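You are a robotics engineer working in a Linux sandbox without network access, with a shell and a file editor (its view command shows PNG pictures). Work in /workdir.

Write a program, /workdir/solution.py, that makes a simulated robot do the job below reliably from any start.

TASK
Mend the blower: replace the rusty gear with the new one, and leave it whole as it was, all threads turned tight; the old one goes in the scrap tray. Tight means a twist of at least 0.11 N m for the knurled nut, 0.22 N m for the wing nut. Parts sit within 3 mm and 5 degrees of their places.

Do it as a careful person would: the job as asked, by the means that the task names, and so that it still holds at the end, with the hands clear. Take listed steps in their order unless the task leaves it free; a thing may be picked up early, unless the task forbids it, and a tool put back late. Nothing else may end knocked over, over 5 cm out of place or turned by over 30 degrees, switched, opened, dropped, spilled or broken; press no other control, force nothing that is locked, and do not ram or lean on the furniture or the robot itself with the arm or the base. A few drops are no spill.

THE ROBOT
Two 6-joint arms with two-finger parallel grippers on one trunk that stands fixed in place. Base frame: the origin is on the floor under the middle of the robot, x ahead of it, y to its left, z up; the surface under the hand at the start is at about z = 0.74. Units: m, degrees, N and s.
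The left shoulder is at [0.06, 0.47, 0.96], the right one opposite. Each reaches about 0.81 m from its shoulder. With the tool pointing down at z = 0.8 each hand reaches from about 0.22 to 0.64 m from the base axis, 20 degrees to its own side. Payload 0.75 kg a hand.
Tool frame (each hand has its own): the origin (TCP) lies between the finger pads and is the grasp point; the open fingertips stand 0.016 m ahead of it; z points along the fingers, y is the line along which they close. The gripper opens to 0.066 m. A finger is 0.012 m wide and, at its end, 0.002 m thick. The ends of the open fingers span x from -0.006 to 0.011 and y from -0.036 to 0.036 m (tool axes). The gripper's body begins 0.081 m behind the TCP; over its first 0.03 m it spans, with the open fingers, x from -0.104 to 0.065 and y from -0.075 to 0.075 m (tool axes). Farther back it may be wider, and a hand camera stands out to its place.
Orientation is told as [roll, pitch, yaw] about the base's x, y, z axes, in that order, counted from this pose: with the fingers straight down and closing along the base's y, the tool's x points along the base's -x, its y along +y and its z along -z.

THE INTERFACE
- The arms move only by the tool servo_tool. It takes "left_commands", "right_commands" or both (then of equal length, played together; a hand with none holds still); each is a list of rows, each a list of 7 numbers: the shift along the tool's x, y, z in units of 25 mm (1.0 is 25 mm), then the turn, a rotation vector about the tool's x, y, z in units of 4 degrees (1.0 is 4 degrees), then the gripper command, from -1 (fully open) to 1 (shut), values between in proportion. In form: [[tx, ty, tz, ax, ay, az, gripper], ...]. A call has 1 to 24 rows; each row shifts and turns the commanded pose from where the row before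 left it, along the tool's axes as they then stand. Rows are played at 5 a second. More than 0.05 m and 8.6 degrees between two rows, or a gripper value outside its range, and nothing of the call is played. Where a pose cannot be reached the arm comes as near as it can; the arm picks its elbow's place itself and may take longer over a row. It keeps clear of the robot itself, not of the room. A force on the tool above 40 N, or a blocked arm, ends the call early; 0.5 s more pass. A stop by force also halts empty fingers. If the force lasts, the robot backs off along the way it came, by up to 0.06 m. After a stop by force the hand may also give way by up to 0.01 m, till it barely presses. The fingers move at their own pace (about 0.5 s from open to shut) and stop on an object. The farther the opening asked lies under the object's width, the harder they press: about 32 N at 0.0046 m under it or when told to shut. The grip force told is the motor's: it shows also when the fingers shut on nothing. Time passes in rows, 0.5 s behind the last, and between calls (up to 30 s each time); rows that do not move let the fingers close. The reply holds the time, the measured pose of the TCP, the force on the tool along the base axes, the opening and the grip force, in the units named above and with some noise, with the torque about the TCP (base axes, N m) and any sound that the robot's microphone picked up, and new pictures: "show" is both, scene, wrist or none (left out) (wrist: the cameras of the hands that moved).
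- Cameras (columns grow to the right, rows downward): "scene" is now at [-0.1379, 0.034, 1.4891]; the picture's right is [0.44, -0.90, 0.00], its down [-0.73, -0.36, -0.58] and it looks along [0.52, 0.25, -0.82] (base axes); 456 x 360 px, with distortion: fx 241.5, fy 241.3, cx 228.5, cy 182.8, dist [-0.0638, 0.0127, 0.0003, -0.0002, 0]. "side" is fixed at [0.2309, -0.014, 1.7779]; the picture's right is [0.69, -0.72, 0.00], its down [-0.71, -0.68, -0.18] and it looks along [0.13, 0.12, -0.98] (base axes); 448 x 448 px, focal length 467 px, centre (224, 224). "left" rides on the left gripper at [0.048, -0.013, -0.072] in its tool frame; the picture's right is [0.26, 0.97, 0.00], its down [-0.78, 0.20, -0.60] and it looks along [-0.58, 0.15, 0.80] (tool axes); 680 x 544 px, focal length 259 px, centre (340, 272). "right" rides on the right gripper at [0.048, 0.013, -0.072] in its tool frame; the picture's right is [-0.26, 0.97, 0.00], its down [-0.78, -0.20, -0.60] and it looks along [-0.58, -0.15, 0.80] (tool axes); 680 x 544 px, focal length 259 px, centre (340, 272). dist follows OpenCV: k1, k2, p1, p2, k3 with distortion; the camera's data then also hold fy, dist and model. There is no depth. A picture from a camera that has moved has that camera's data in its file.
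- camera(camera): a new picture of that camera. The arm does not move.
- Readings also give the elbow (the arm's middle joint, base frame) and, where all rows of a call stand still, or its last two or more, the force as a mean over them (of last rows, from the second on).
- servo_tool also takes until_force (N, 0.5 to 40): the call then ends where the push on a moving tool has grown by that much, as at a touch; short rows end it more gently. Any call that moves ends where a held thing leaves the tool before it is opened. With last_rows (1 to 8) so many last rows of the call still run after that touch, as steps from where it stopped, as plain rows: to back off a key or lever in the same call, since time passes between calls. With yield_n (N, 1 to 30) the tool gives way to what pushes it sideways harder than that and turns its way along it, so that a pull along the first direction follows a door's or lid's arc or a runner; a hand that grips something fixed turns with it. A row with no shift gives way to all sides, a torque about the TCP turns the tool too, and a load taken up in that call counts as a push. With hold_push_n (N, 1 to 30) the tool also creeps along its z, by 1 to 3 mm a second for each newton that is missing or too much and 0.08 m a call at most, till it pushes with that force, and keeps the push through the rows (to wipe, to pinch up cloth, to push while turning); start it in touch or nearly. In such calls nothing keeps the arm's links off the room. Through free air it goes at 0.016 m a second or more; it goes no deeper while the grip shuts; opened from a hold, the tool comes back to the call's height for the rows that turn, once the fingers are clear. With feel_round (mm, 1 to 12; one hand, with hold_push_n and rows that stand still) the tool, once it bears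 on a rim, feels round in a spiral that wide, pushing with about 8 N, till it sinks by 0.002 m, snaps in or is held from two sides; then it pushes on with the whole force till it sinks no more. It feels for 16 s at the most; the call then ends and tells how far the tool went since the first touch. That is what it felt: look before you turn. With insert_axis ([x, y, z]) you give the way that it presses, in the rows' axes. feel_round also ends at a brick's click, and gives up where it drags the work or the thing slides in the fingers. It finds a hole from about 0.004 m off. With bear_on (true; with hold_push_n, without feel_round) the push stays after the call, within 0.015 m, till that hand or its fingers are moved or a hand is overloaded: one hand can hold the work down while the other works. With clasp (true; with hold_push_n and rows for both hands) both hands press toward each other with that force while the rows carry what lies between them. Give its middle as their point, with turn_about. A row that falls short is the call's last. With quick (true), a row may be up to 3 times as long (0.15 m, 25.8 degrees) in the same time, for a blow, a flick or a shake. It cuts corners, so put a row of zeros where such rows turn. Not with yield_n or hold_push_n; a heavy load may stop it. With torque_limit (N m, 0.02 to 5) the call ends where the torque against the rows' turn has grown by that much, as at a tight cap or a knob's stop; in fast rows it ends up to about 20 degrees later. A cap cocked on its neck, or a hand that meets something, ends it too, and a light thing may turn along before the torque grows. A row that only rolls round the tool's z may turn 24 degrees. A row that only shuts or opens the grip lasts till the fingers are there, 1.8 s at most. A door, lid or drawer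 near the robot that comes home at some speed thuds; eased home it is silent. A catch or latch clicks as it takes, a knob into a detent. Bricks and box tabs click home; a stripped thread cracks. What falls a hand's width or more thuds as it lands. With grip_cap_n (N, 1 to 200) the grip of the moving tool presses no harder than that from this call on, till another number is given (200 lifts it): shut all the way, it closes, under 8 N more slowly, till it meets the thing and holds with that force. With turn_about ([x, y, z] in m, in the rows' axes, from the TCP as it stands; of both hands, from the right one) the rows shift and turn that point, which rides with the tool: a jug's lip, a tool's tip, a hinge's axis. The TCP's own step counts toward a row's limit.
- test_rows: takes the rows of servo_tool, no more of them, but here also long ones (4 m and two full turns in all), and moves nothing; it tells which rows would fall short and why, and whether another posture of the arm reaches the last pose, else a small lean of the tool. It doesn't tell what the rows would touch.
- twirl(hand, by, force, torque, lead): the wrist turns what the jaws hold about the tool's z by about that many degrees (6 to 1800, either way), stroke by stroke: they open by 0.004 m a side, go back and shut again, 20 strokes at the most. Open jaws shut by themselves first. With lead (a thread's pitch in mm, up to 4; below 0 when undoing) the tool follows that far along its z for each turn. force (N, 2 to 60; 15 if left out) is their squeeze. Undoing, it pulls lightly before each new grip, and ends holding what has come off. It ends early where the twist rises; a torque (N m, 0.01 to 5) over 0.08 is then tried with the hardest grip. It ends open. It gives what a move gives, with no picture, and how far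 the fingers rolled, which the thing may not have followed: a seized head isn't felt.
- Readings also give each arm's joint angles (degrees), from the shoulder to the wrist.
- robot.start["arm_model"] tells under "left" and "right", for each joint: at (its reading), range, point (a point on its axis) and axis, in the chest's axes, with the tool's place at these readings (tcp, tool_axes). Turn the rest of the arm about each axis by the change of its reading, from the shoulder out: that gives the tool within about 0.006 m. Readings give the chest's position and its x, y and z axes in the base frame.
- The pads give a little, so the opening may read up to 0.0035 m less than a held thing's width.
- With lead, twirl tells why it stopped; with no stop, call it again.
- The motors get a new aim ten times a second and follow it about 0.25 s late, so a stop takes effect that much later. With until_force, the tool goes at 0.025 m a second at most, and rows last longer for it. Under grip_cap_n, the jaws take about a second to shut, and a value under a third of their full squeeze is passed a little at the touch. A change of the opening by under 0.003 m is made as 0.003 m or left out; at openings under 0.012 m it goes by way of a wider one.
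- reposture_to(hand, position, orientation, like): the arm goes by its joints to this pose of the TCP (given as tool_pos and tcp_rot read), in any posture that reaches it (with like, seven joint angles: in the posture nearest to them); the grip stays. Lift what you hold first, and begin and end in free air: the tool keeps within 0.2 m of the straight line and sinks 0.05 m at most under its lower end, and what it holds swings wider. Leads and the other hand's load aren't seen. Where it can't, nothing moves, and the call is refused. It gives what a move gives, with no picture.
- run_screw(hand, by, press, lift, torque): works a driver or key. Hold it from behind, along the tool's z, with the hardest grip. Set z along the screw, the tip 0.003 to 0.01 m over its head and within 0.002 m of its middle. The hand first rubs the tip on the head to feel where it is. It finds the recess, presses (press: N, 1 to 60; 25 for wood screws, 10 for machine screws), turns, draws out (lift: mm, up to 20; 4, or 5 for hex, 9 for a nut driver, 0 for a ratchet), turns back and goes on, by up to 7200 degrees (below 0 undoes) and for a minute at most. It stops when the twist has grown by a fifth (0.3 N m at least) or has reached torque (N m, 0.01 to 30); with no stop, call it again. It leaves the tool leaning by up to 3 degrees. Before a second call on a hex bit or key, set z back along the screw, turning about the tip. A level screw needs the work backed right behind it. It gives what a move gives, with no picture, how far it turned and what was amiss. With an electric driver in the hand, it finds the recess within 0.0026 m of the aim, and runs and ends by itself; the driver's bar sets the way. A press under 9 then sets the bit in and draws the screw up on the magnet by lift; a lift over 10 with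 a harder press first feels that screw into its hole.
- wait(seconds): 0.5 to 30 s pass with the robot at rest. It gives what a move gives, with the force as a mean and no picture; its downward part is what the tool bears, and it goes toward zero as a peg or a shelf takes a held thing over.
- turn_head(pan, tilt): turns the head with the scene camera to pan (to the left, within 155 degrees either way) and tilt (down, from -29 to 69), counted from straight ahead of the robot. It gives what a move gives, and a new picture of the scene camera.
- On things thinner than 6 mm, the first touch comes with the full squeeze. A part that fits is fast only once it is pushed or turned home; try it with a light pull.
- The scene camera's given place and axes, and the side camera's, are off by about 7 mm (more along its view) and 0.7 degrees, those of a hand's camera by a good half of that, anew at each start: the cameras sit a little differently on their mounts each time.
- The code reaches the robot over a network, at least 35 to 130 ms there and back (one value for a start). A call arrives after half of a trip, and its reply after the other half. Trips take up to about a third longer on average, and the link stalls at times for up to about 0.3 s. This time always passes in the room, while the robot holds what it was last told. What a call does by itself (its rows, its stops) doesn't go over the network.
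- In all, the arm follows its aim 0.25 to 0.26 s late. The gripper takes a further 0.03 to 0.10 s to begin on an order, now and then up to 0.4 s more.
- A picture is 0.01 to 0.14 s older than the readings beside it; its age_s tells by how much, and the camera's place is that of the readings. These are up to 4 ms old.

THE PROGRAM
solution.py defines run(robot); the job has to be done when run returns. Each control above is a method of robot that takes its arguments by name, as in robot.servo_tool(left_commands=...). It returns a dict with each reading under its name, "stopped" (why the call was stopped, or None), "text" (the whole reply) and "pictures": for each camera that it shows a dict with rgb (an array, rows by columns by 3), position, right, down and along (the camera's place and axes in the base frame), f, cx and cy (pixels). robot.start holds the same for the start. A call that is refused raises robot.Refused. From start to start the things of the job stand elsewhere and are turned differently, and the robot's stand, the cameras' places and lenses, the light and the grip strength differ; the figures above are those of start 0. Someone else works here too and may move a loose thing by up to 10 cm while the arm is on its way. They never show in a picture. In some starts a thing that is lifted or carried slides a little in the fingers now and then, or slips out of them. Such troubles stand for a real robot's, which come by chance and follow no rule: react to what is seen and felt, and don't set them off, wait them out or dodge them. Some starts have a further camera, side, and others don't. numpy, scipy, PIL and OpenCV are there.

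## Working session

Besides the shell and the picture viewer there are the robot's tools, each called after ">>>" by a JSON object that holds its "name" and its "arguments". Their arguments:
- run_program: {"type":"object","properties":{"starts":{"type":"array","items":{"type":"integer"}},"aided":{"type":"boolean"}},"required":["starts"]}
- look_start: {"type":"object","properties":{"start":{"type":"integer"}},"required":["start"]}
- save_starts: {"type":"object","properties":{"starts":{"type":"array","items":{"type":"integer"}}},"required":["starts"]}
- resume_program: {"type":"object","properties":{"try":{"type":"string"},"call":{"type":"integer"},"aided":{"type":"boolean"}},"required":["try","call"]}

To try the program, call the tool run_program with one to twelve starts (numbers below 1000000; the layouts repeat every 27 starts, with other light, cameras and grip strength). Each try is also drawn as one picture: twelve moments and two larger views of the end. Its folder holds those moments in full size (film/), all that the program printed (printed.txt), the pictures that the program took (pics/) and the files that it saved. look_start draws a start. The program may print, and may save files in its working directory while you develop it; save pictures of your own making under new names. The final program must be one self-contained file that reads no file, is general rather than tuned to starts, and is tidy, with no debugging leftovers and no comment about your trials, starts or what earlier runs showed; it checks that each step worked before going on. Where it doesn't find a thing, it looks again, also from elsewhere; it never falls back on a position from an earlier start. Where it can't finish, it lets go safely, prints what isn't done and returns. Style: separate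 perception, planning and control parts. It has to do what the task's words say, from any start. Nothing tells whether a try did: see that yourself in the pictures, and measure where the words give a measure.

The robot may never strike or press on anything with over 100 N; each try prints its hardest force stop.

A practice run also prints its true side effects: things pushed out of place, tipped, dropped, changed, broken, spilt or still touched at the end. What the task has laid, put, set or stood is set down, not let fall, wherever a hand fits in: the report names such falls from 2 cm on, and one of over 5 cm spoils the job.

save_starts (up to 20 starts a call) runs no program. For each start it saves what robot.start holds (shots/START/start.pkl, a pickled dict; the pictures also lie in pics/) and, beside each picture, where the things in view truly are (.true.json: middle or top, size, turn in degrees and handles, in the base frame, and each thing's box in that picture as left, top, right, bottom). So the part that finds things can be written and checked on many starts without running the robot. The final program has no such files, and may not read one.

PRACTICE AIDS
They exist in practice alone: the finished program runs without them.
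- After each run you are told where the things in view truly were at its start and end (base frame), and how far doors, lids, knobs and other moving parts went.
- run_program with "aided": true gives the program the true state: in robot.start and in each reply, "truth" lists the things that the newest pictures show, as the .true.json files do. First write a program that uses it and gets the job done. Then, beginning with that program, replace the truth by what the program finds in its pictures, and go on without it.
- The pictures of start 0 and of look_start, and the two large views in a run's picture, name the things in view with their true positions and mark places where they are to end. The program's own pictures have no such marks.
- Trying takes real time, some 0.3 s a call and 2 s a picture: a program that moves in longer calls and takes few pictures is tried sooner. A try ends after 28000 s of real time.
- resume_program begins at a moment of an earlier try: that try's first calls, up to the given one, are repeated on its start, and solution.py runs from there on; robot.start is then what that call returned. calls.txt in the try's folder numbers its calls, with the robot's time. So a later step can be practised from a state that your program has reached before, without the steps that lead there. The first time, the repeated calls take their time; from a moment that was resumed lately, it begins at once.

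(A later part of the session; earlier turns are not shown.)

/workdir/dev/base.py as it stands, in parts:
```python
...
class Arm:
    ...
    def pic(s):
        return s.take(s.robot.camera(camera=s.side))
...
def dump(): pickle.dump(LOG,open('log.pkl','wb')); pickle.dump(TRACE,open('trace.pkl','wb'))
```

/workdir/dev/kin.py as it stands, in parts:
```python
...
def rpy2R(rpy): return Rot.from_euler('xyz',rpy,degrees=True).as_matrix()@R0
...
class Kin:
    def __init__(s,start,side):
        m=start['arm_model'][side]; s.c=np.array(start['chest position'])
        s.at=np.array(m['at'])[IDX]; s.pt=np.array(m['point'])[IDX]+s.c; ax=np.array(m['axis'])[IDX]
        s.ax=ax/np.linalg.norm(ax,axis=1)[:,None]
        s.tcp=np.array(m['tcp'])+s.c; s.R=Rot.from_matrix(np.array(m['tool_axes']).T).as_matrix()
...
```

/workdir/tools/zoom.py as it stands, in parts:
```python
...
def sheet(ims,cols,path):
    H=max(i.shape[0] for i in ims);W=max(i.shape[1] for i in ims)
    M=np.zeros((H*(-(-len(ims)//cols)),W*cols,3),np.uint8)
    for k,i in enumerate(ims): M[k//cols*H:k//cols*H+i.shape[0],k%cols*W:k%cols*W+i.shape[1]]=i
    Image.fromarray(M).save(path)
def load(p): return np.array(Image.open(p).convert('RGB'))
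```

View /workdir/out/a.png

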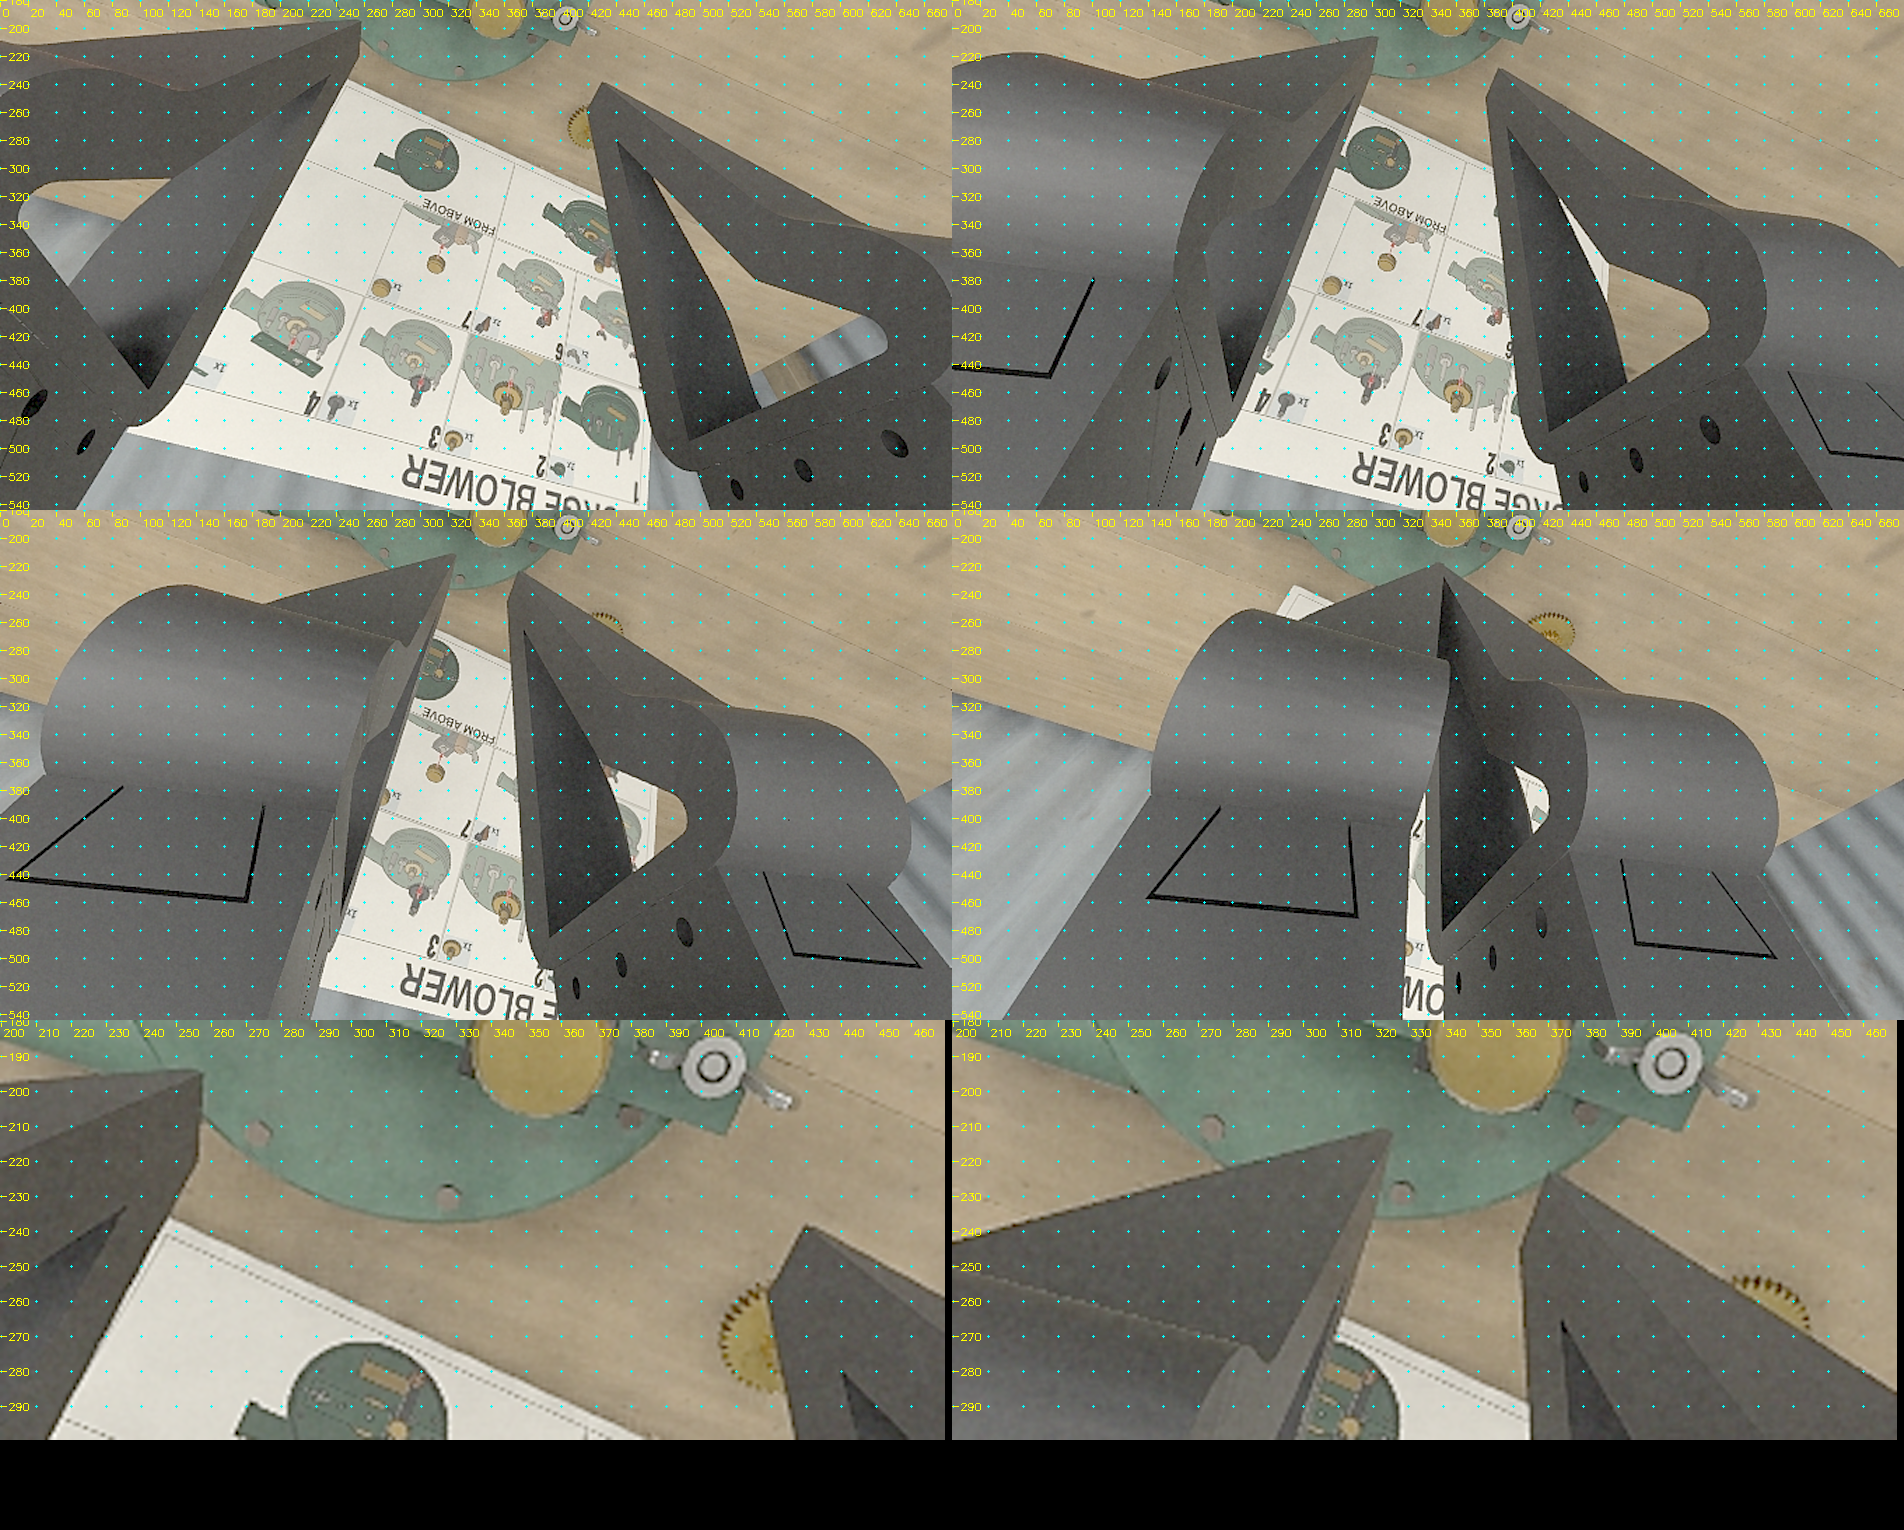

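```bash
cd /workdir; cat > /tmp/a.py <<'E'
import sys; sys.path[:0]=['dev','tools']
from kin import *
from scipy.optimize import least_squares
f=258.7;C=np.array([339.5,271.5])
Rc0=Rot.from_rotvec([-31.12,-23.96,72.45],degrees=True).as_matrix(); pc0=np.array([48.35,-12.85,-71.35])
print(Rc0.T)
obs={'near':[(-66.1,257.3,194.3),(66.1,429.8,238),(-17.1,325,210.8),(17.1,369.5,222.7),(32.9,391,228),(-32.9,304,205.5)],
'far':[(-66.1,255.8,218.5),(66.1,418.8,258),(17.1,361.5,243.5),(32.9,381,249)],
'apex':[(-66.1,235.5,232.5),(66.1,440.5,280),(17.1,373.5,265.5),(32.9,396.5,270)],
'wfar':[(-66.1,106,457),(66.1,492,494),(17.1,392,484),(-17.1,244,470),(32.9,426,487),(-32.9,200,466)],
'hole':[(-66.1,61,495),(66.1,573.5,516),(17.1,443.5,505),(32.9,488.5,508.5)],
'hole2':[(-66.1,24,468),(66.1,639,496),(17.1,489,482),(32.9,541,487),(-32.9,150,447)],
'knee':[(66.1,540,379),(32.9,468,368),(17.1,430,362)]}
obs.pop('hole2');obs.pop('hole')
def res(x):
    p=pc0+x[:3];R=Rot.from_rotvec(x[3:6],degrees=True).as_matrix()@Rc0;o=[]
    for k,(n,l) in enumerate(obs.items()):
        for w,u,v in l:
            q=R.T@(np.array([x[6+2*k],w/2,x[7+2*k]])-p); o+=list(q[:2]/q[2]*f+C-[u,v])
    return np.r_[o,x[3:6]/0.4*0.5,(x[6]+x[8])*10,((x[7]+x[9])/2-16)*10]
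s=least_squares(res,np.r_[np.zeros(6),np.zeros(2*len(obs))])
print(np.round(s.x[:6],2),np.round(s.fun,1))
for k,n in enumerate(obs): print(n,s.x[6+2*k:8+2*k].round(1))
x=s.x;p=pc0+x[:3];R=Rot.from_rotvec(x[3:6],degrees=True).as_matrix()@Rc0
def bp(w,u,v):
    d=R@np.array([(u-C[0])/f,(v-C[1])/f,1]); return (p+d*(w/2-p[1])/d[1]).round(1)
for a in [(66.1,465,478),(66.1,440,360),(66.1,480,510),(66.1,498,516),(66.1,510,543),(66.1,554,335),(66.1,620,343),(66.1,660,368),(66.1,678,410),(66.1,667,453),(66.1,634,425),(66.1,624,405),(17.1,445,311),(17.1,490,317),(17.1,526,380),(17.1,510,433),(17.1,562,543),(-66.1,133,244),(-66.1,60,229),(-66.1,0,240)]: print(a,bp(*a))
def tri(l):
    def r(X):
        o=[]
        for w,u,v in l:
            q=R.T@(np.array([X[0],np.sign(w)*(abs(w)/2+X[1]),X[2]])-p); o+=list(q[:2]/q[2]*f+C-[u,v])
        return o
    s=least_squares(r,[10,5,-20]); return s.x.round(1),s.fun.round(1)
print(tri([(-32.9,136,236),(-17.1,188,247),(-0.01,237,259),(66.1,575,319)][:3]))
print(tri([(32.9,548,327),(17.1,517,320),(0.01,480,311)]))
print(tri([(-17.1,33,368),(-0.01,141,383)]),tri([(17.1,635,448),(0.01,577,440)]),tri([(-17.1,272,391),(-0.01,338,404)]))
E
python3 /tmp/a.py
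```

```text
[[ 2.55834135e-01  9.66720690e-01  5.77778374e-05]
 [-7.76142551e-01  2.05434936e-01 -5.96153694e-01]
 [-5.76325980e-01  1.52471621e-01  8.02870332e-01]]
[-5.76  1.22 -0.51  1.28 -0.   -1.31] [ -2.4  -3.2  -0.8   1.9  -1.3  -0.4  -0.9   0.3  -2.4   0.5  -1.9  -1.2
  -3.1  -3.2  -1.    1.2  -1.2   0.4  -1.7  -0.   -3.6  -3.4   0.7   2.4
  -3.9  -1.3  -3.1   0.2  -7.   -5.6   9.4   6.4 -18.4   0.8  26.8   2.3
  -8.9   3.1  18.9  -0.   11.1   5.3  -5.6  -1.8 -13.6  -5.3   1.6  -0.
  -1.6   0.    0. ]
near [ 4.7 15.9]
far [-4.7 16.1]
apex [ 1.2 -5.9]
wfar [ -7.8 -58. ]
knee [ 13.2 -47.4]
(66.1, 465, 478) [-16.1  33.  -52.7]
(66.1, 440, 360) [-11.5  33.  -26.4]
(66.1, 480, 510) [-14.5  33.  -58.1]
(66.1, 498, 516) [-10.1  33.  -59.7]
(66.1, 510, 543) [ -9.5  33.  -63.2]
(66.1, 554, 335) [ 18.9  33.  -41.6]
(66.1, 620, 343) [ 25.3  33.  -48.1]
(66.1, 660, 368) [ 26.4  33.  -52.7]
(66.1, 678, 410) [ 24.4  33.  -56.7]
(66.1, 667, 453) [ 20.3  33.  -59.6]
(66.1, 634, 425) [ 19.5  33.  -56.3]
(66.1, 624, 405) [ 20.2  33.  -54.2]
(17.1, 445, 311) [ 22.3   8.6 -46.4]
(17.1, 490, 317) [ 27.8   8.6 -52.6]
(17.1, 526, 380) [ 27.6   8.6 -59.5]
(17.1, 510, 433) [ 23.7   8.6 -62. ]
(17.1, 562, 543) [ 23.7   8.6 -68.5]
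(-66.1, 133, 244) [ 18.9 -33.  -43.5]
(-66.1, 60, 229) [ 25.4 -33.  -51.6]
(-66.1, 0, 240) [ 26.8 -33.  -55.9]
(array([ 13.2,  22.6, -34.4]), array([ 0.8, -0.6, -1.4,  0.2,  0.6,  0.4]))
(array([ 14.2,  25.6, -33.5]), array([ 0.3,  0.4, -0.6, -0.3,  0.3, -0.1]))
(array([ 16.4,  23. , -59.5]), array([ 0.2, -1.1, -0.2,  1.2])) (array([ 17.8,  24.3, -58.4]), array([-0.2,  0.9,  0.2, -0.9])) (array([ 10.4,   2.9, -55. ]), array([-0.2,  0.9,  0.2, -1. ]))
```

```bash
cd /workdir; cat > /tmp/a.py <<'E'
import sys; sys.path[:0]=['dev','tools']
from kin import *
from scipy.optimize import least_squares
f=258.7;C=np.array([339.5,271.5])
Rc0=Rot.from_rotvec([-31.12,-23.96,72.45],degrees=True).as_matrix(); pc0=np.array([48.35,-12.85,-71.35])
obs={'near':[(-66.1,257.3,194.3),(66.1,429.8,238),(-17.1,325,210.8),(17.1,369.5,222.7),(32.9,391,228),(-32.9,304,205.5)],
'far':[(-66.1,255.8,218.5),(66.1,418.8,258),(17.1,361.5,243.5),(32.9,381,249)],
'apex':[(-66.1,235.5,232.5),(66.1,440.5,280),(17.1,373.5,265.5),(32.9,396.5,270)],
'wfar':[(-66.1,106,457),(66.1,492,494),(17.1,392,484),(-17.1,244,470),(32.9,426,487),(-32.9,200,466),(0.01,350,480)],
'hole':[(-66.1,61,495),(66.1,573.5,516),(17.1,443.5,505),(32.9,488.5,508.5),(0.01,386,499)],
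'hole2':[(-66.1,24,468),(66.1,639,496),(17.1,489,482),(32.9,541,487),(-32.9,150,447),(0.01,420,474)],
'knee':[(66.1,540,379),(32.9,468,368),(17.1,430,362)],
'notch':[(66.1,498,516),(32.9,431,511),(17.1,396,508),(-66.1,91,484),(-32.9,190,492)],
'cross':[(-32.9,136,236),(-17.1,188,247),(-0.01,237,259)],
'bulge':[(-17.1,33,368),(-0.01,141,383),(17.1,635,448),(0.01,577,440)],
'root':[(66.1,667,453),(17.1,510,433),(32.9,565,441),(.01,441,425)],
'bend':[(66.1,554,335),(17.1,445,311),(-66.1,133,244),(-17.1,288,278),(0.01,396,302)]}
def res(x):
    p=pc0+x[:3];R=Rot.from_rotvec(x[3:6],degrees=True).as_matrix()@Rc0;o=[]
    for k,(n,l) in enumerate(obs.items()):
        X=x[6+3*k:9+3*k]
        for w,u,v in l:
            q=R.T@(np.array([X[0],np.sign(w)*(abs(w)/2+X[1]),X[2]])-p); o+=list(q[:2]/q[2]*f+C-[u,v])
    return np.r_[o,x[3:6]/0.4*0.5,(x[6]+x[9])*10,((x[8]+x[11])/2-16)*10]
s=least_squares(res,np.r_[np.zeros(6),np.zeros(3*len(obs))],loss='soft_l1')
print(np.round(s.x[:6],2),np.round(s.fun,1))
for k,n in enumerate(obs): print(n,s.x[6+3*k:9+3*k].round(1))
E
python3 /tmp/a.py
```

```text
[-4.78 -0.38 -1.66  0.24 -0.   -0.04] [ -0.1   0.1   0.2  -0.5   0.1   0.5   1.   -0.1  -0.8  -0.5  -0.2   0.5
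   0.2   0.6   0.2  -0.5   0.5   0.6  -0.2  -0.5  -0.3   1.2   0.2  -0.2
   0.3  -0.7  -0.5  -0.2   1.    0.7   0.1  -1.    0.5  -0.2  -0.6   0.2
   0.   -0.1   1.6   0.3   4.6   0.4 -26.6 -23.    0.5  -0.2  -4.5  -0.2
  -3.3   0.1  -0.2   1.5 -51.6 -37.7  -0.7   0.3  -0.5  -0.6  -0.8  -0.5
   6.    1.5   8.3   1.4   0.    1.2  -0.5  -0.2   0.4  -0.6   0.4  -0.2
  -0.8  -0.5  -0.5  -0.1  -0.7   0.3  -0.    0.    0.3   0.6  -1.6   0.2
   0.7  -1.    7.3   0.5  -0.8  -1.2  -0.4   0.    4.3   0.9   0.8   1.3
  -1.4   0.2  -1.1  -0.5   2.8  -0.4   0.2  -1.9  -0.1  -0.4   0.2   2.6
   0.2   0.4   6.8  -0.    0.3  -0.   -0.1   0.   -0. ]
near [ 4.7  0.2 16.2]
far [-4.7 -0.1 15.8]
apex [-1.3  1.6 -2.5]
wfar [-21.3   7.2 -55.4]
hole [ -2.4   5.9 -62.5]
hole2 [  8.    7.6 -62.2]
knee [  6.4   5.9 -43.6]
notch [-22.7   7.8 -59. ]
cross [ 14.6  24.2 -35.1]
bulge [ 15.7  26.  -59.2]
root [ 15.9   6.4 -59.6]
bend [ 14.8   6.3 -38.1]
```

```bash
cd /workdir; mkdir -p src; cat > src/00_head.py <<'E'
"""Mend the forge blower: strip it down, swap the rusty gear for the new one and build it up again.

Lengths are in millimetres and angles in degrees; a pose is a 4 x 4 matrix.
The parts of this file: geometry, shapes, perception, planning, control, and the job itself.
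"""
import math
from collections import namedtuple

import cv2
import numpy as np
from scipy.spatial import ConvexHull
from scipy.spatial.transform import Rotation


# ======================================================================================
# Geometry
# ======================================================================================

UP = np.array([0.0, 0.0, 1.0])
TOOL_DOWN = np.diag([-1.0, 1.0, -1.0])


def pose(position=(0, 0, 0), rotation=None):
    out = np.eye(4)
    out[:3, 3] = position
    if rotation is not None:
        out[:3, :3] = rotation
    return out


def turn(vector):
    return Rotation.from_rotvec(np.asarray(vector, float), degrees=True).as_matrix()


def turn_vector(rotation):
    return Rotation.from_matrix(rotation[:3, :3]).as_rotvec(degrees=True)


def upright(x, y, z, yaw=0.0):
    return pose((x, y, z), turn((0, 0, yaw)))


def inverse(frame):
    return pose(-frame[:3, :3].T @ frame[:3, 3], frame[:3, :3].T)


def apply(frame, points):
    return np.asarray(points, float) @ frame[:3, :3].T + frame[:3, 3]


def nudged(frame, step):
    """The frame shifted by step[:3] and turned about its own origin by step[3:], in its parent's axes."""
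    return pose(frame[:3, 3] + step[:3], turn(step[3:]) @ frame[:3, :3])


def difference(frame, reference):
    """The step that nudges the reference into the frame."""
    return np.r_[frame[:3, 3] - reference[:3, 3], turn_vector(frame[:3, :3] @ reference[:3, :3].T)]


def yaw_of(frame):
    return math.degrees(math.atan2(frame[1, 0] - frame[0, 1], frame[0, 0] + frame[1, 1]))


def tilt_of(frame):
    return math.degrees(math.acos(np.clip(frame[2, 2], -1, 1)))


def wrap(angle, period=360.0):
    return (angle + period / 2) % period - period / 2


def unit(vectors):
    vectors = np.asarray(vectors, float)
    return vectors / np.maximum(np.linalg.norm(vectors, axis=-1, keepdims=True), 1e-12)


def norm(vector):
    return float(np.linalg.norm(vector))


def ring(radius, count, centre=(0, 0), start=0.0):
    angles = np.radians(start + np.arange(count) * 360.0 / count)
    return np.c_[np.cos(angles), np.sin(angles)] * radius + centre


def rectangle(x0, x1, y0, y1):
    return np.array([[x0, y0], [x1, y0], [x1, y1], [x0, y1]], float)


def at_height(outline, z):
    return np.c_[outline, np.full(len(outline), float(z))]
E
cat > src/10_shape.py <<'E'


# ======================================================================================
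# Shapes
# ======================================================================================

# Each material's hue as log(red / green), log(blue / green), and how far it may stray.
MATERIALS = {
    'table': (0.20, -0.38, 0.25), 'green': (-0.42, -0.17, 0.15), 'label': (0.19, -0.72, 0.25),
    'bolt': (0.05, -0.08, 0.20), 'steel': (0.0, 0.0, 0.20), 'iron': (0.0, 0.03, 0.20),
    'brass': (0.24, -1.15, 0.45), 'rust': (0.42, -0.28, 0.25), 'handle': (0.50, -0.65, 0.30),
    'red': (1.20, 0.0, 0.50), 'hole': (0.0, 0.0, 9.0), 'finger': (0.0, 0.0, 9.0),
}
MATERIAL = {name: index for index, name in enumerate(MATERIALS)}
HUES = np.array(list(MATERIALS.values()))


class Shape:
    """A rigid body: convex solids, which hide things, and the edges that show in a picture."""

    def __init__(self):
        self.solids, self.cones = [], []
        self.points, self.steps = np.zeros((0, 3)), np.zeros((0, 3))

    def solid(self, corners, material):
        corners = np.asarray(corners, float)
        planes = np.unique(ConvexHull(corners).equations.round(6), axis=0)
        centre = corners.mean(axis=0)
        radius = np.linalg.norm(corners - centre, axis=1).max()
        self.solids.append((planes, MATERIAL[material], centre, radius))

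    def line(self, start, end, spacing=1.2):
        start, end = np.asarray(start, float), np.asarray(end, float)
        count = max(1, int(norm(end - start) / spacing + 0.37))
        step = (end - start) / count
        self.points = np.vstack([self.points, start + np.outer(np.arange(count) + 0.5, step)])
        self.steps = np.vstack([self.steps, np.tile(step, (count, 1))])

    def loop(self, corners, spacing=1.2):
        for start, end in zip(corners, np.roll(corners, -1, axis=0)):
            self.line(start, end, spacing)

    def circle(self, radius, z, centre=(0, 0)):
        count = 180 if radius > 40 else 72 if radius > 7 else 24
        self.points = np.vstack([self.points, at_height(ring(radius, count, centre), z)])
        self.steps = np.vstack([self.steps, at_height(ring(radius * 2 * math.pi / count, count, start=90), 0)])

    def prism(self, outline, z0, z1, material, edges=True, spacing=1.2):
        low, high = at_height(outline, z0), at_height(outline, z1)
        self.solid(np.vstack([low, high]), material)
        if edges:
            self.loop(high, spacing)
        if edges and z1 - z0 > 1:
            self.loop(low, spacing)
            for start, end in zip(low, high):
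                self.line(start, end, spacing)

    def lathe(self, profile, material, centre=(0, 0), edges=True):
        """A body of revolution about a vertical axis; the profile lists (radius, z) from the bottom up."""
        for (r0, z0), (r1, z1) in zip(profile, profile[1:]):
            if z1 > z0:
                sides = 48 if r0 > 40 else 24 if r0 > 7 else 12
                self.solid(np.vstack([at_height(ring(r0, sides, centre), z0),
                                      at_height(ring(r1, sides, centre), z1)]), material)
                if edges:
                    self.cones.append((*centre, r0, z0, r1, z1))
        for radius, z in profile if edges else ():
            self.circle(radius, z, centre)

    def hole(self, radius, z, centre=(0, 0)):
        self.prism(ring(radius, 16, centre), z - 0.1, z + 0.05, 'hole', edges=False)
        self.circle(radius, z, centre)

    def edges(self, eye):
        """Points on the edges and the steps along them, with the outlines of the cones as seen from the eye."""
        points, steps = [self.points], [self.steps]
        for x, y, r0, z0, r1, z1 in self.cones:
            radius = r0 + (r1 - r0) * (eye[2] - z0) / (z1 - z0)
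            spread = math.acos(np.clip(radius / max(math.hypot(eye[0] - x, eye[1] - y), 1e-6), -1, 1))
            count = max(1, int((z1 - z0) / 1.2 + 0.37))
            for side in (-spread, spread):
                angle = math.atan2(eye[1] - y, eye[0] - x) + side
                out = np.array([math.cos(angle), math.sin(angle)])
                step = np.r_[out * (r1 - r0), z1 - z0] / count
                points.append(np.r_[out * r0 + (x, y), z0] + np.outer(np.arange(count) + 0.5, step))
                steps.append(np.tile(step * (0.05 < spread < math.pi - 0.05), (count, 1)))
        return np.vstack(points), np.vstack(steps)


def cast(bodies, eye, directions):
    """Follows rays into (shape, pose) bodies; gives the distance, material and normal of each first hit."""
    distance = np.full(len(directions), np.inf)
    material = np.full(len(directions), MATERIAL['table'])
    normal = np.tile(UP, (len(directions), 1))
    for shape, frame in bodies:
        origin, rays = apply(inverse(frame), eye), directions @ frame[:3, :3]
        for planes, kind, centre, radius in shape.solids:
            offset = centre - origin
            near = np.flatnonzero(offset @ offset - (rays @ offset) ** 2 < radius ** 2)
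            if not len(near):
                continue
            slope = rays[near] @ planes[:, :3].T
            crossing = -(planes[:, :3] @ origin + planes[:, 3]) / np.where(np.abs(slope) < 1e-9, 1e-9, slope)
            entries = np.where(slope <= -1e-9, crossing, -np.inf)
            enter, leave = entries.max(axis=1), np.where(slope > -1e-9, crossing, np.inf).min(axis=1)
            hit = (enter < leave) & (enter > 0) & (enter < distance[near])
            distance[near[hit]], material[near[hit]] = enter[hit], kind
            normal[near[hit]] = planes[entries[hit].argmax(axis=1), :3] @ frame[:3, :3].T
    return distance, material, normal
E
cat > src/20_percept.py <<'E'


# ======================================================================================
# Perception
# ======================================================================================

def hue_of(colours):
    logs = np.log(np.asarray(colours, np.float32) + 6.0)
    return np.stack([logs[..., 0] - logs[..., 1], logs[..., 2] - logs[..., 1]], axis=-1)


class Picture:
    """A picture with its lens; points are given in the camera's frame (right, down, along)."""

    def __init__(self, data, tint=(0.0, 0.0)):
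        self.rgb = np.asarray(data['rgb'])[..., :3].astype(np.float32)
        self.focal = np.array([data['f'], data.get('fy', data['f'])], float)
        self.centre = np.array([data['cx'], data['cy']], float) - 0.5
        self.radial = np.asarray(data.get('dist', np.zeros(5)), float)[:2]
        axes = Rotation.from_matrix(np.array([data['right'], data['down'], data['along']], float).T)
        self.told = pose(np.asarray(data['position'], float) * 1000, axes.as_matrix())
        self.tint = np.asarray(tint, np.float32)

    def project(self, points):
        flat = points[..., :2] / np.maximum(points[..., 2:], 1e-3)
        if self.radial.any():
            square = np.minimum((flat ** 2).sum(axis=-1, keepdims=True), 2.5)
            flat = flat * (1 + self.radial[0] * square + self.radial[1] * square ** 2)
        return flat * self.focal + self.centre

    def rays(self, pixels):
        seen = flat = (np.asarray(pixels, float) - self.centre) / self.focal
        for _ in range(6 if self.radial.any() else 0):
            square = (flat ** 2).sum(axis=-1, keepdims=True)
            flat = seen / (1 + self.radial[0] * square + self.radial[1] * square ** 2)
        return unit(np.concatenate([flat, np.ones_like(flat[..., :1])], axis=-1))

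    def inside(self, pixels, margin=0):
        height, width = self.rgb.shape[:2]
        return ((pixels >= margin) & (pixels <= np.array([width, height]) - 1 - margin)).all(axis=-1)

    def sample(self, pixels, image=None):
        """Values of the image at a two-dimensional array of pixels."""
        pixels = pixels.astype(np.float32)
        return cv2.remap(self.rgb if image is None else image, pixels[..., 0], pixels[..., 1],
                         cv2.INTER_LINEAR, borderMode=cv2.BORDER_REPLICATE)

    def likeness(self, colours, material):
        """From 0 to 1: how well colours suit a material."""
        expected = HUES[material]
        stray = ((hue_of(colours) - self.tint - expected[..., :2]) ** 2).sum(axis=-1)
        return np.exp(-0.5 * stray / expected[..., 2] ** 2)


Edges = namedtuple('Edges', 'index points pixels normals weights sides')
Fit = namedtuple('Fit', 'pose information support length')


def visible_edges(picture, shape, frame, others):
    """The edges of a shape that should show clearly, with the materials to both sides of each."""
    eye = np.zeros(3)
    points, steps = shape.edges(inverse(frame)[:3, 3])
    ahead = apply(frame, points)
    pixels = picture.project(ahead)
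    along = picture.project(apply(frame, points + steps / 2)) - picture.project(apply(frame, points - steps / 2))
    length = np.linalg.norm(along, axis=1)
    index = np.flatnonzero((ahead[:, 2] > 10) & picture.inside(pixels, 4) & (length > 0.15))
    bodies = [(shape, frame)] + list(others)
    distance = cast(bodies, eye, unit(ahead[index]))[0]
    index = index[distance > np.linalg.norm(ahead[index], axis=1) - 0.6]
    normals = unit(along[index])[:, ::-1] * (1, -1)
    across = pixels[index, None] + normals[:, None] * np.array([-3.0, -1.0, 1.0, 3.0])[:, None]
    _, material, facing = cast(bodies, eye, picture.rays(across.reshape(-1, 2)))
    material, facing = material.reshape(-1, 4), facing.reshape(-1, 4, 3)
    change = np.where(material[:, 1:] != material[:, :-1], 1.0,
                      0.4 * ((facing[:, 1:] * facing[:, :-1]).sum(axis=2) < 0.8))
    weights = change[:, 1] * (1 - 0.7 * change[:, 0]) * (1 - 0.7 * change[:, 2]) * np.minimum(length[index], 4)
    if any(kind != MATERIAL['finger'] for _, kind, _, _ in shape.solids):
        weights[(material == MATERIAL['finger']).any(axis=1)] = 0
    keep = weights > 0
    index = index[keep]
    return Edges(index, points[index], pixels[index], normals[keep], weights[keep], material[keep, 1:3])


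def find_edges(picture, edges, pixels, span):
    """Searches across each edge for the colour step that suits it; gives its offset and a confidence."""
    reach = int(2 * span) + 6
    offsets = np.arange(-reach, reach + 1) * 0.5
    line = pixels[:, None] + edges.normals[:, None] * offsets[:, None]
    aside = (edges.normals[:, ::-1] * (0.8, -0.8))[:, None]
    profile = (picture.sample(line - aside) + picture.sample(line) + picture.sample(line + aside)) / 3
    slope = cv2.filter2D(profile, -1, np.array([[-0.5, -1, -0.9, 0, 0.9, 1, 0.5]], np.float32) / 4.4)
    strength = np.linalg.norm(slope, axis=2)
    middle, before, after = strength[:, 5:-5], strength[:, 4:-6], strength[:, 6:-4]
    low, high = profile[:, 1:-9], profile[:, 9:-1]
    suits = (picture.likeness(low, edges.sides[:, :1]) + 0.1) * (picture.likeness(high, edges.sides[:, 1:]) + 0.1)
    contrast = middle / (4 + 0.06 * (low + high).mean(axis=2))
    score = ((middle >= before) & (middle > after)) * suits * contrast ** 2 / (0.3 + contrast ** 2)
    best = (score * np.sqrt(contrast) * np.exp(-0.7 * (offsets[5:-5] / span) ** 2)).argmax(axis=1)
    pick = np.arange(len(best)), best
    bend = np.minimum(before[pick] + after[pick] - 2 * middle[pick], -1e-6)
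    fine = np.clip(0.5 * (before[pick] - after[pick]) / bend, -0.5, 0.5)
    return offsets[5:-5][best] + 0.5 * fine, np.minimum(score[pick], 1.0)


def edge_slopes(picture, edges, frame):
    """How far each edge moves across itself in the picture for each component of a nudge."""
    ahead = apply(frame, edges.points)
    flat = edges.normals * picture.focal
    shift = np.c_[flat, -(flat * ahead[:, :2]).sum(axis=1) / ahead[:, 2]] / ahead[:, 2:]
    return np.c_[shift, np.radians(np.cross(ahead - frame[:3, 3], shift))]


def fit_shape(picture, shape, frame, prior, others=(), riders=(), spans=(6, 4, 2.5, 2), centre=None):
    """Moves a shape (its pose in the camera's frame) until its edges lie on those of the picture.

    prior is the 6 x 6 information on a nudge away from centre. others hide it, as do riders, which move with it.
    """
    centre = frame if centre is None else centre
    information, support, length, edges, seen_at = np.zeros((6, 6)), 0.0, 0.0, None, None
    for span in spans:
        if edges is None or np.abs(picture.project(apply(frame, edges.points)) - edges.pixels).max() > 1.5:
            edges = visible_edges(picture, shape, frame, list(others) + [(s, frame @ f) for s, f in riders])
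        if len(edges.index) < 8:
            return Fit(frame, np.zeros((6, 6)), 0.0, 0.0)
        seen_at = picture.project(apply(frame, edges.points))
        offsets, confidence = find_edges(picture, edges, seen_at, span)
        for scale in np.array([0.6, 0.4, 0.3, 0.22, 0.22]) * span:
            miss = offsets - ((picture.project(apply(frame, edges.points)) - seen_at) * edges.normals).sum(axis=1)
            weights = edges.weights * confidence / (1 + (miss / scale) ** 2) ** 2 / (8 * scale) ** 2
            slopes = edge_slopes(picture, edges, frame)
            information = slopes.T @ (slopes * weights[:, None])
            pull = slopes.T @ (weights * miss) - prior @ difference(frame, centre)
            frame = nudged(frame, np.linalg.solve(information + prior, pull))
        length = float((edges.weights * (confidence > 0.15) * (np.abs(miss) < 0.9)).sum())
        support = length / edges.weights.sum()
    return Fit(frame, information, support, length)


def spread(shift, angle, axes=np.eye(3)):
    """The information of independent errors along and about the given axes."""
    sigma = np.r_[np.broadcast_to(shift, 3), np.broadcast_to(angle, 3)]
    both = np.kron(np.eye(2), axes[:3, :3])
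    return both @ np.diag(sigma ** -2.0) @ both.T
E
cat > dev/geo.py <<'E'
G=dict(top=50,rt=95,rb=100,zb=46,rf=106,zf0=20,zf1=26,zf2=28,rbolt=86,hexr=4.7,hbolt=2.5,boltph=22.5,lx0=-35,lx1=35,ly0=-68,ly1=-44,lz=50.3,
 xa=-86,xb=70,xpost=-40.5,xfan=38,xg=0,rpil=8,bx0=-100,bx1=84,bw=19,bz0=86,bz1=94,rh=4.2,
 wr0=9.5,wr1=8,wh=12,wrh=4.5,kr=15,kz0=135,kz1=147,kr1=14,kz2=148,krn=10,rsh=11,rfan=11,zfan0=52,zfan1=61)
def finger_shape(sign):
    s=Shape()
    m=np.array([1,sign,1])
    s.solid(np.array([[4.7,0,16],[-4.7,0,16],[4.7,1.5,16],[-4.7,1.5,16],[14.8,6,-38],[-26,7.5,-55],[14.6,24.2,-35],[-20,26,-50]])*m,'finger')
    s.solid(np.array([[14.8,6,-38],[14.6,26,-35],[19.5,6,-46],[19.5,26.5,-46],[20,6.5,-54],[20,26.5,-54],[16,6.4,-60],[16,26.5,-60],[-25,7.5,-58],[-25,26,-58],[16,6.4,-80],[16,26.5,-80],[-22,7.5,-80],[-22,26,-80]])*m,'finger')
    return s
FING={s:finger_shape(s) for s in(-1,1)}
def fingers(cam_in_tool,opening):
    t=inverse(cam_in_tool); return [(FING[s],t@pose((0,s*opening/2,0))) for s in(-1,1)]
def assembled(G):
    g=type('g',(),G); s=Shape()
    s.lathe([(g.rb,0),(g.rb,g.zf0),(g.rf,g.zf0),(g.rf,g.zf1),(g.rb,g.zf1+0.0),(g.rb,g.zb),(g.rt,g.top)],'green')
    for c in ring(g.rbolt,8,start=g.boltph): s.prism(ring(g.hexr,6,c,30),g.top,g.top+g.hbolt,'bolt')
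    s.prism(rectangle(g.lx0,g.lx1,g.ly0,g.ly1),g.lz-.3,g.lz,'label')
    s.solid([(x,60+a,26+b) for x in(40,146) for a,b in ring(27,12)],'finger')
    for x in(g.xa,g.xb):
        s.lathe([(g.rpil,g.top),(g.rpil,g.bz0)],'iron',(x,0))
        s.lathe([(g.wr0,g.bz1),(g.wr1,g.bz1+g.wh)],'steel',(x,0)); s.hole(g.wrh,g.bz1+g.wh,(x,0))
        for k in(-1,1): s.prism(rectangle(x+k*7,x+k*22,-2,2),96,118,'finger',False)
    s.prism(rectangle(g.bx0,g.bx1,-g.bw,g.bw),g.bz0,g.bz1,'green')
    for x in(g.xg,g.xfan): s.hole(g.rh,g.bz1,(x,0))
    s.lathe([(g.rsh,70),(g.rsh,118)],'iron',(g.xpost,0))
    s.lathe([(g.krn,131),(g.krn,g.kz0),(g.kr,g.kz0),(g.kr,g.kz1),(g.kr1,g.kz2)],'brass',(g.xpost,0))
    s.lathe([(30,62),(30,70)],'finger',(g.xpost,0),False)
    s.lathe([(27,52),(27,61)],'finger',(0,0),False)
    s.lathe([(14,52),(14,62)],'finger',(g.xfan,0),False)
    s.prism(rectangle(g.xpost-17,g.xpost+17,-17,17),116,130,'finger',False)
    s.prism(rectangle(g.xpost-9,g.xpost+9,-90,0),114,128,'finger',False)
    s.lathe([(13,120),(13,178)],'finger',(g.xpost,-78),False)
    return s
E
cat > tools/draw.py <<'E'
import numpy as np,cv2
def overlay(ns,pic,items,box=None,sc=3,gamma=0.7,span=2.5):
    H,W=pic.rgb.shape[:2]
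    es=[ns['visible_edges'](pic,s,f,o) for s,f,o in items]
    if box is None:
        P=np.vstack([e.pixels for e in es]+[np.zeros((0,2))]); 
        if not len(P): P=np.array([[0,0],[W,H]])
        l,t=np.maximum(P.min(0)-12,0).astype(int); r,b=np.minimum(P.max(0)+12,[W,H]).astype(int)
    else: l,t,r,b=box
    if sc>20: sc=sc/max(r-l,b-t)
    im=cv2.resize(pic.rgb[t:b,l:r],None,fx=sc,fy=sc,interpolation=cv2.INTER_CUBIC)
    im=(255*(np.clip(im,0,255)/255.)**gamma).astype(np.uint8)
    for e in es:
        if len(e.index)==0: continue
        off,cf=ns['find_edges'](pic,e,e.pixels,span)
        for p,o,c in zip(e.pixels,off,cf):
            col=(0,0,255) if c<0.15 else (0,255,0) if abs(o)<0.9 else (255,0,0)
            cv2.circle(im,tuple((((p-[l,t]+.5)*sc-.5)*8).astype(int).tolist()),7,col,-1,cv2.LINE_AA,3)
    return im
E
cat > tools/ld.py <<'E'
import sys,glob,pickle,numpy as np
sys.path[:0]=['/workdir/dev','/workdir/tools']
def load_src(*files):
    ns={}
    for f in files: exec(compile(open(f).read(),f,'exec'),ns)
    return ns
E
cat > /tmp/a.py <<'E'
import sys; sys.path[:0]=['tools']
from ld import *; from zoom import *; from draw import *
ns=load_src('src/00_head.py','src/10_shape.py','src/20_percept.py','dev/geo.py'); globals().update(ns)
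import time
V=pickle.load(open('out/V4.pkl','rb'))
S=assembled(G)
from kin import rpy2R
def mount(v):
    r=v['r'];s=v['side']; T=pose(np.array(r[s+'_tool_pos'])*1000,rpy2R(r[s+'_tcp_rot'])); m=inverse(T)@Picture(r['pictures'][s]).told
    if s=='left': m[:3,3]+=[-4.8,-0.4,-1.7]
    return m
v=[v for v in V if v['i']==8][0]
cam=pose(v['p'],v['R']); pic=Picture(v['r']['pictures']['left'])
H=upright(0.5,5.5,-2,-2.5)
t=time.time();F=fit_shape(pic,S,inverse(cam)@H,spread(10,3),fingers(mount(v),66),spans=(10,8,6,4,3,2.5,2,2));print(time.time()-t,F.support,F.length)
H=cam@F.pose; print(difference(H,np.eye(4)))
ims=[];out=[]
for v in V:
    cam=pose(v['p'],v['R']); pic=Picture(v['r']['pictures'][v['side']]); fg=fingers(mount(v),v['r'][v['side']+'_opening']*1000)
    F=fit_shape(pic,S,inverse(cam)@H,spread(10,3),fg,spans=(8,6,4,3,2.5,2,2))
    print(v['i'],v['side'][0],round(F.support,2),int(F.length),difference(cam@F.pose,H).round(1))
    out.append(dict(i=v['i'],side=v['side'],r=v['r'],pose=F.pose,fg=[f for _,f in fg]))
    if v['i'] in(8,31,36,41): ims.append(overlay(ns,pic,[(S,F.pose,fg)],sc=850))
sheet(ims,2,'out/a.png'); pickle.dump(out,open('out/F4.pkl','wb'))
E
python3 /tmp/a.py | awk 'NR<3 || NR%3==0'
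```

```text
0.1566324234008789 0.5192241617690642 835.0529274664451
[ 2.52187379  6.65569736 -4.05806523 -1.3629487   0.57202409 -2.75956965]
1 l 0.67 725 [ 0.2  0.9 -0.6  0.3 -0.6 -0. ]
3 l 0.58 845 [-0.   0.2  0.2  0.   0.1  0. ]
6 l 0.58 828 [-0.  -0.  -0.2 -0.2 -0.   0.1]
9 l 0.59 881 [ 0.1  0.1 -0.1  0.1 -0.3 -0.1]
12 l 0.33 500 [-3.7 -3.1 -0.6 -1.5  1.4 -0.3]
15 l 0.6 893 [ 0.1 -0.1  0.1  0.  -0.3 -0.1]
18 l 0.56 798 [-0.4 -0.4 -0.5 -0.1  0.2 -0.3]
21 l 0.52 766 [-0.3  0.6 -1.1 -0.1 -0.1  0.3]
24 l 0.53 769 [-0.   0.1 -0.9  0.2 -0.  -0.2]
27 l 0.61 820 [-0.1  0.3  0.1  0.1 -0.1 -0.1]
30 l 0.53 863 [-0.7  1.4 -1.2 -0.5 -0.3  0.1]
33 l 0.63 826 [-0.3  0.8 -0.6 -0.1 -0.2 -0.1]
36 l 0.38 608 [ 2.9  1.3 -0.9 -0.2 -0.6  0.2]
39 l 0.54 682 [ 1.9  0.1 -1.3 -0.3 -1.   0.1]
42 r 0.56 922 [-1.4  0.2 -0.7 -0.3  0.1  0.2]
45 r 0.53 818 [-1.9 -0.2 -0.4 -0.4  0.1  0.4]
48 r 0.6 754 [-0.6 -0.  -0.1 -0.5  0.  -0. ]
```

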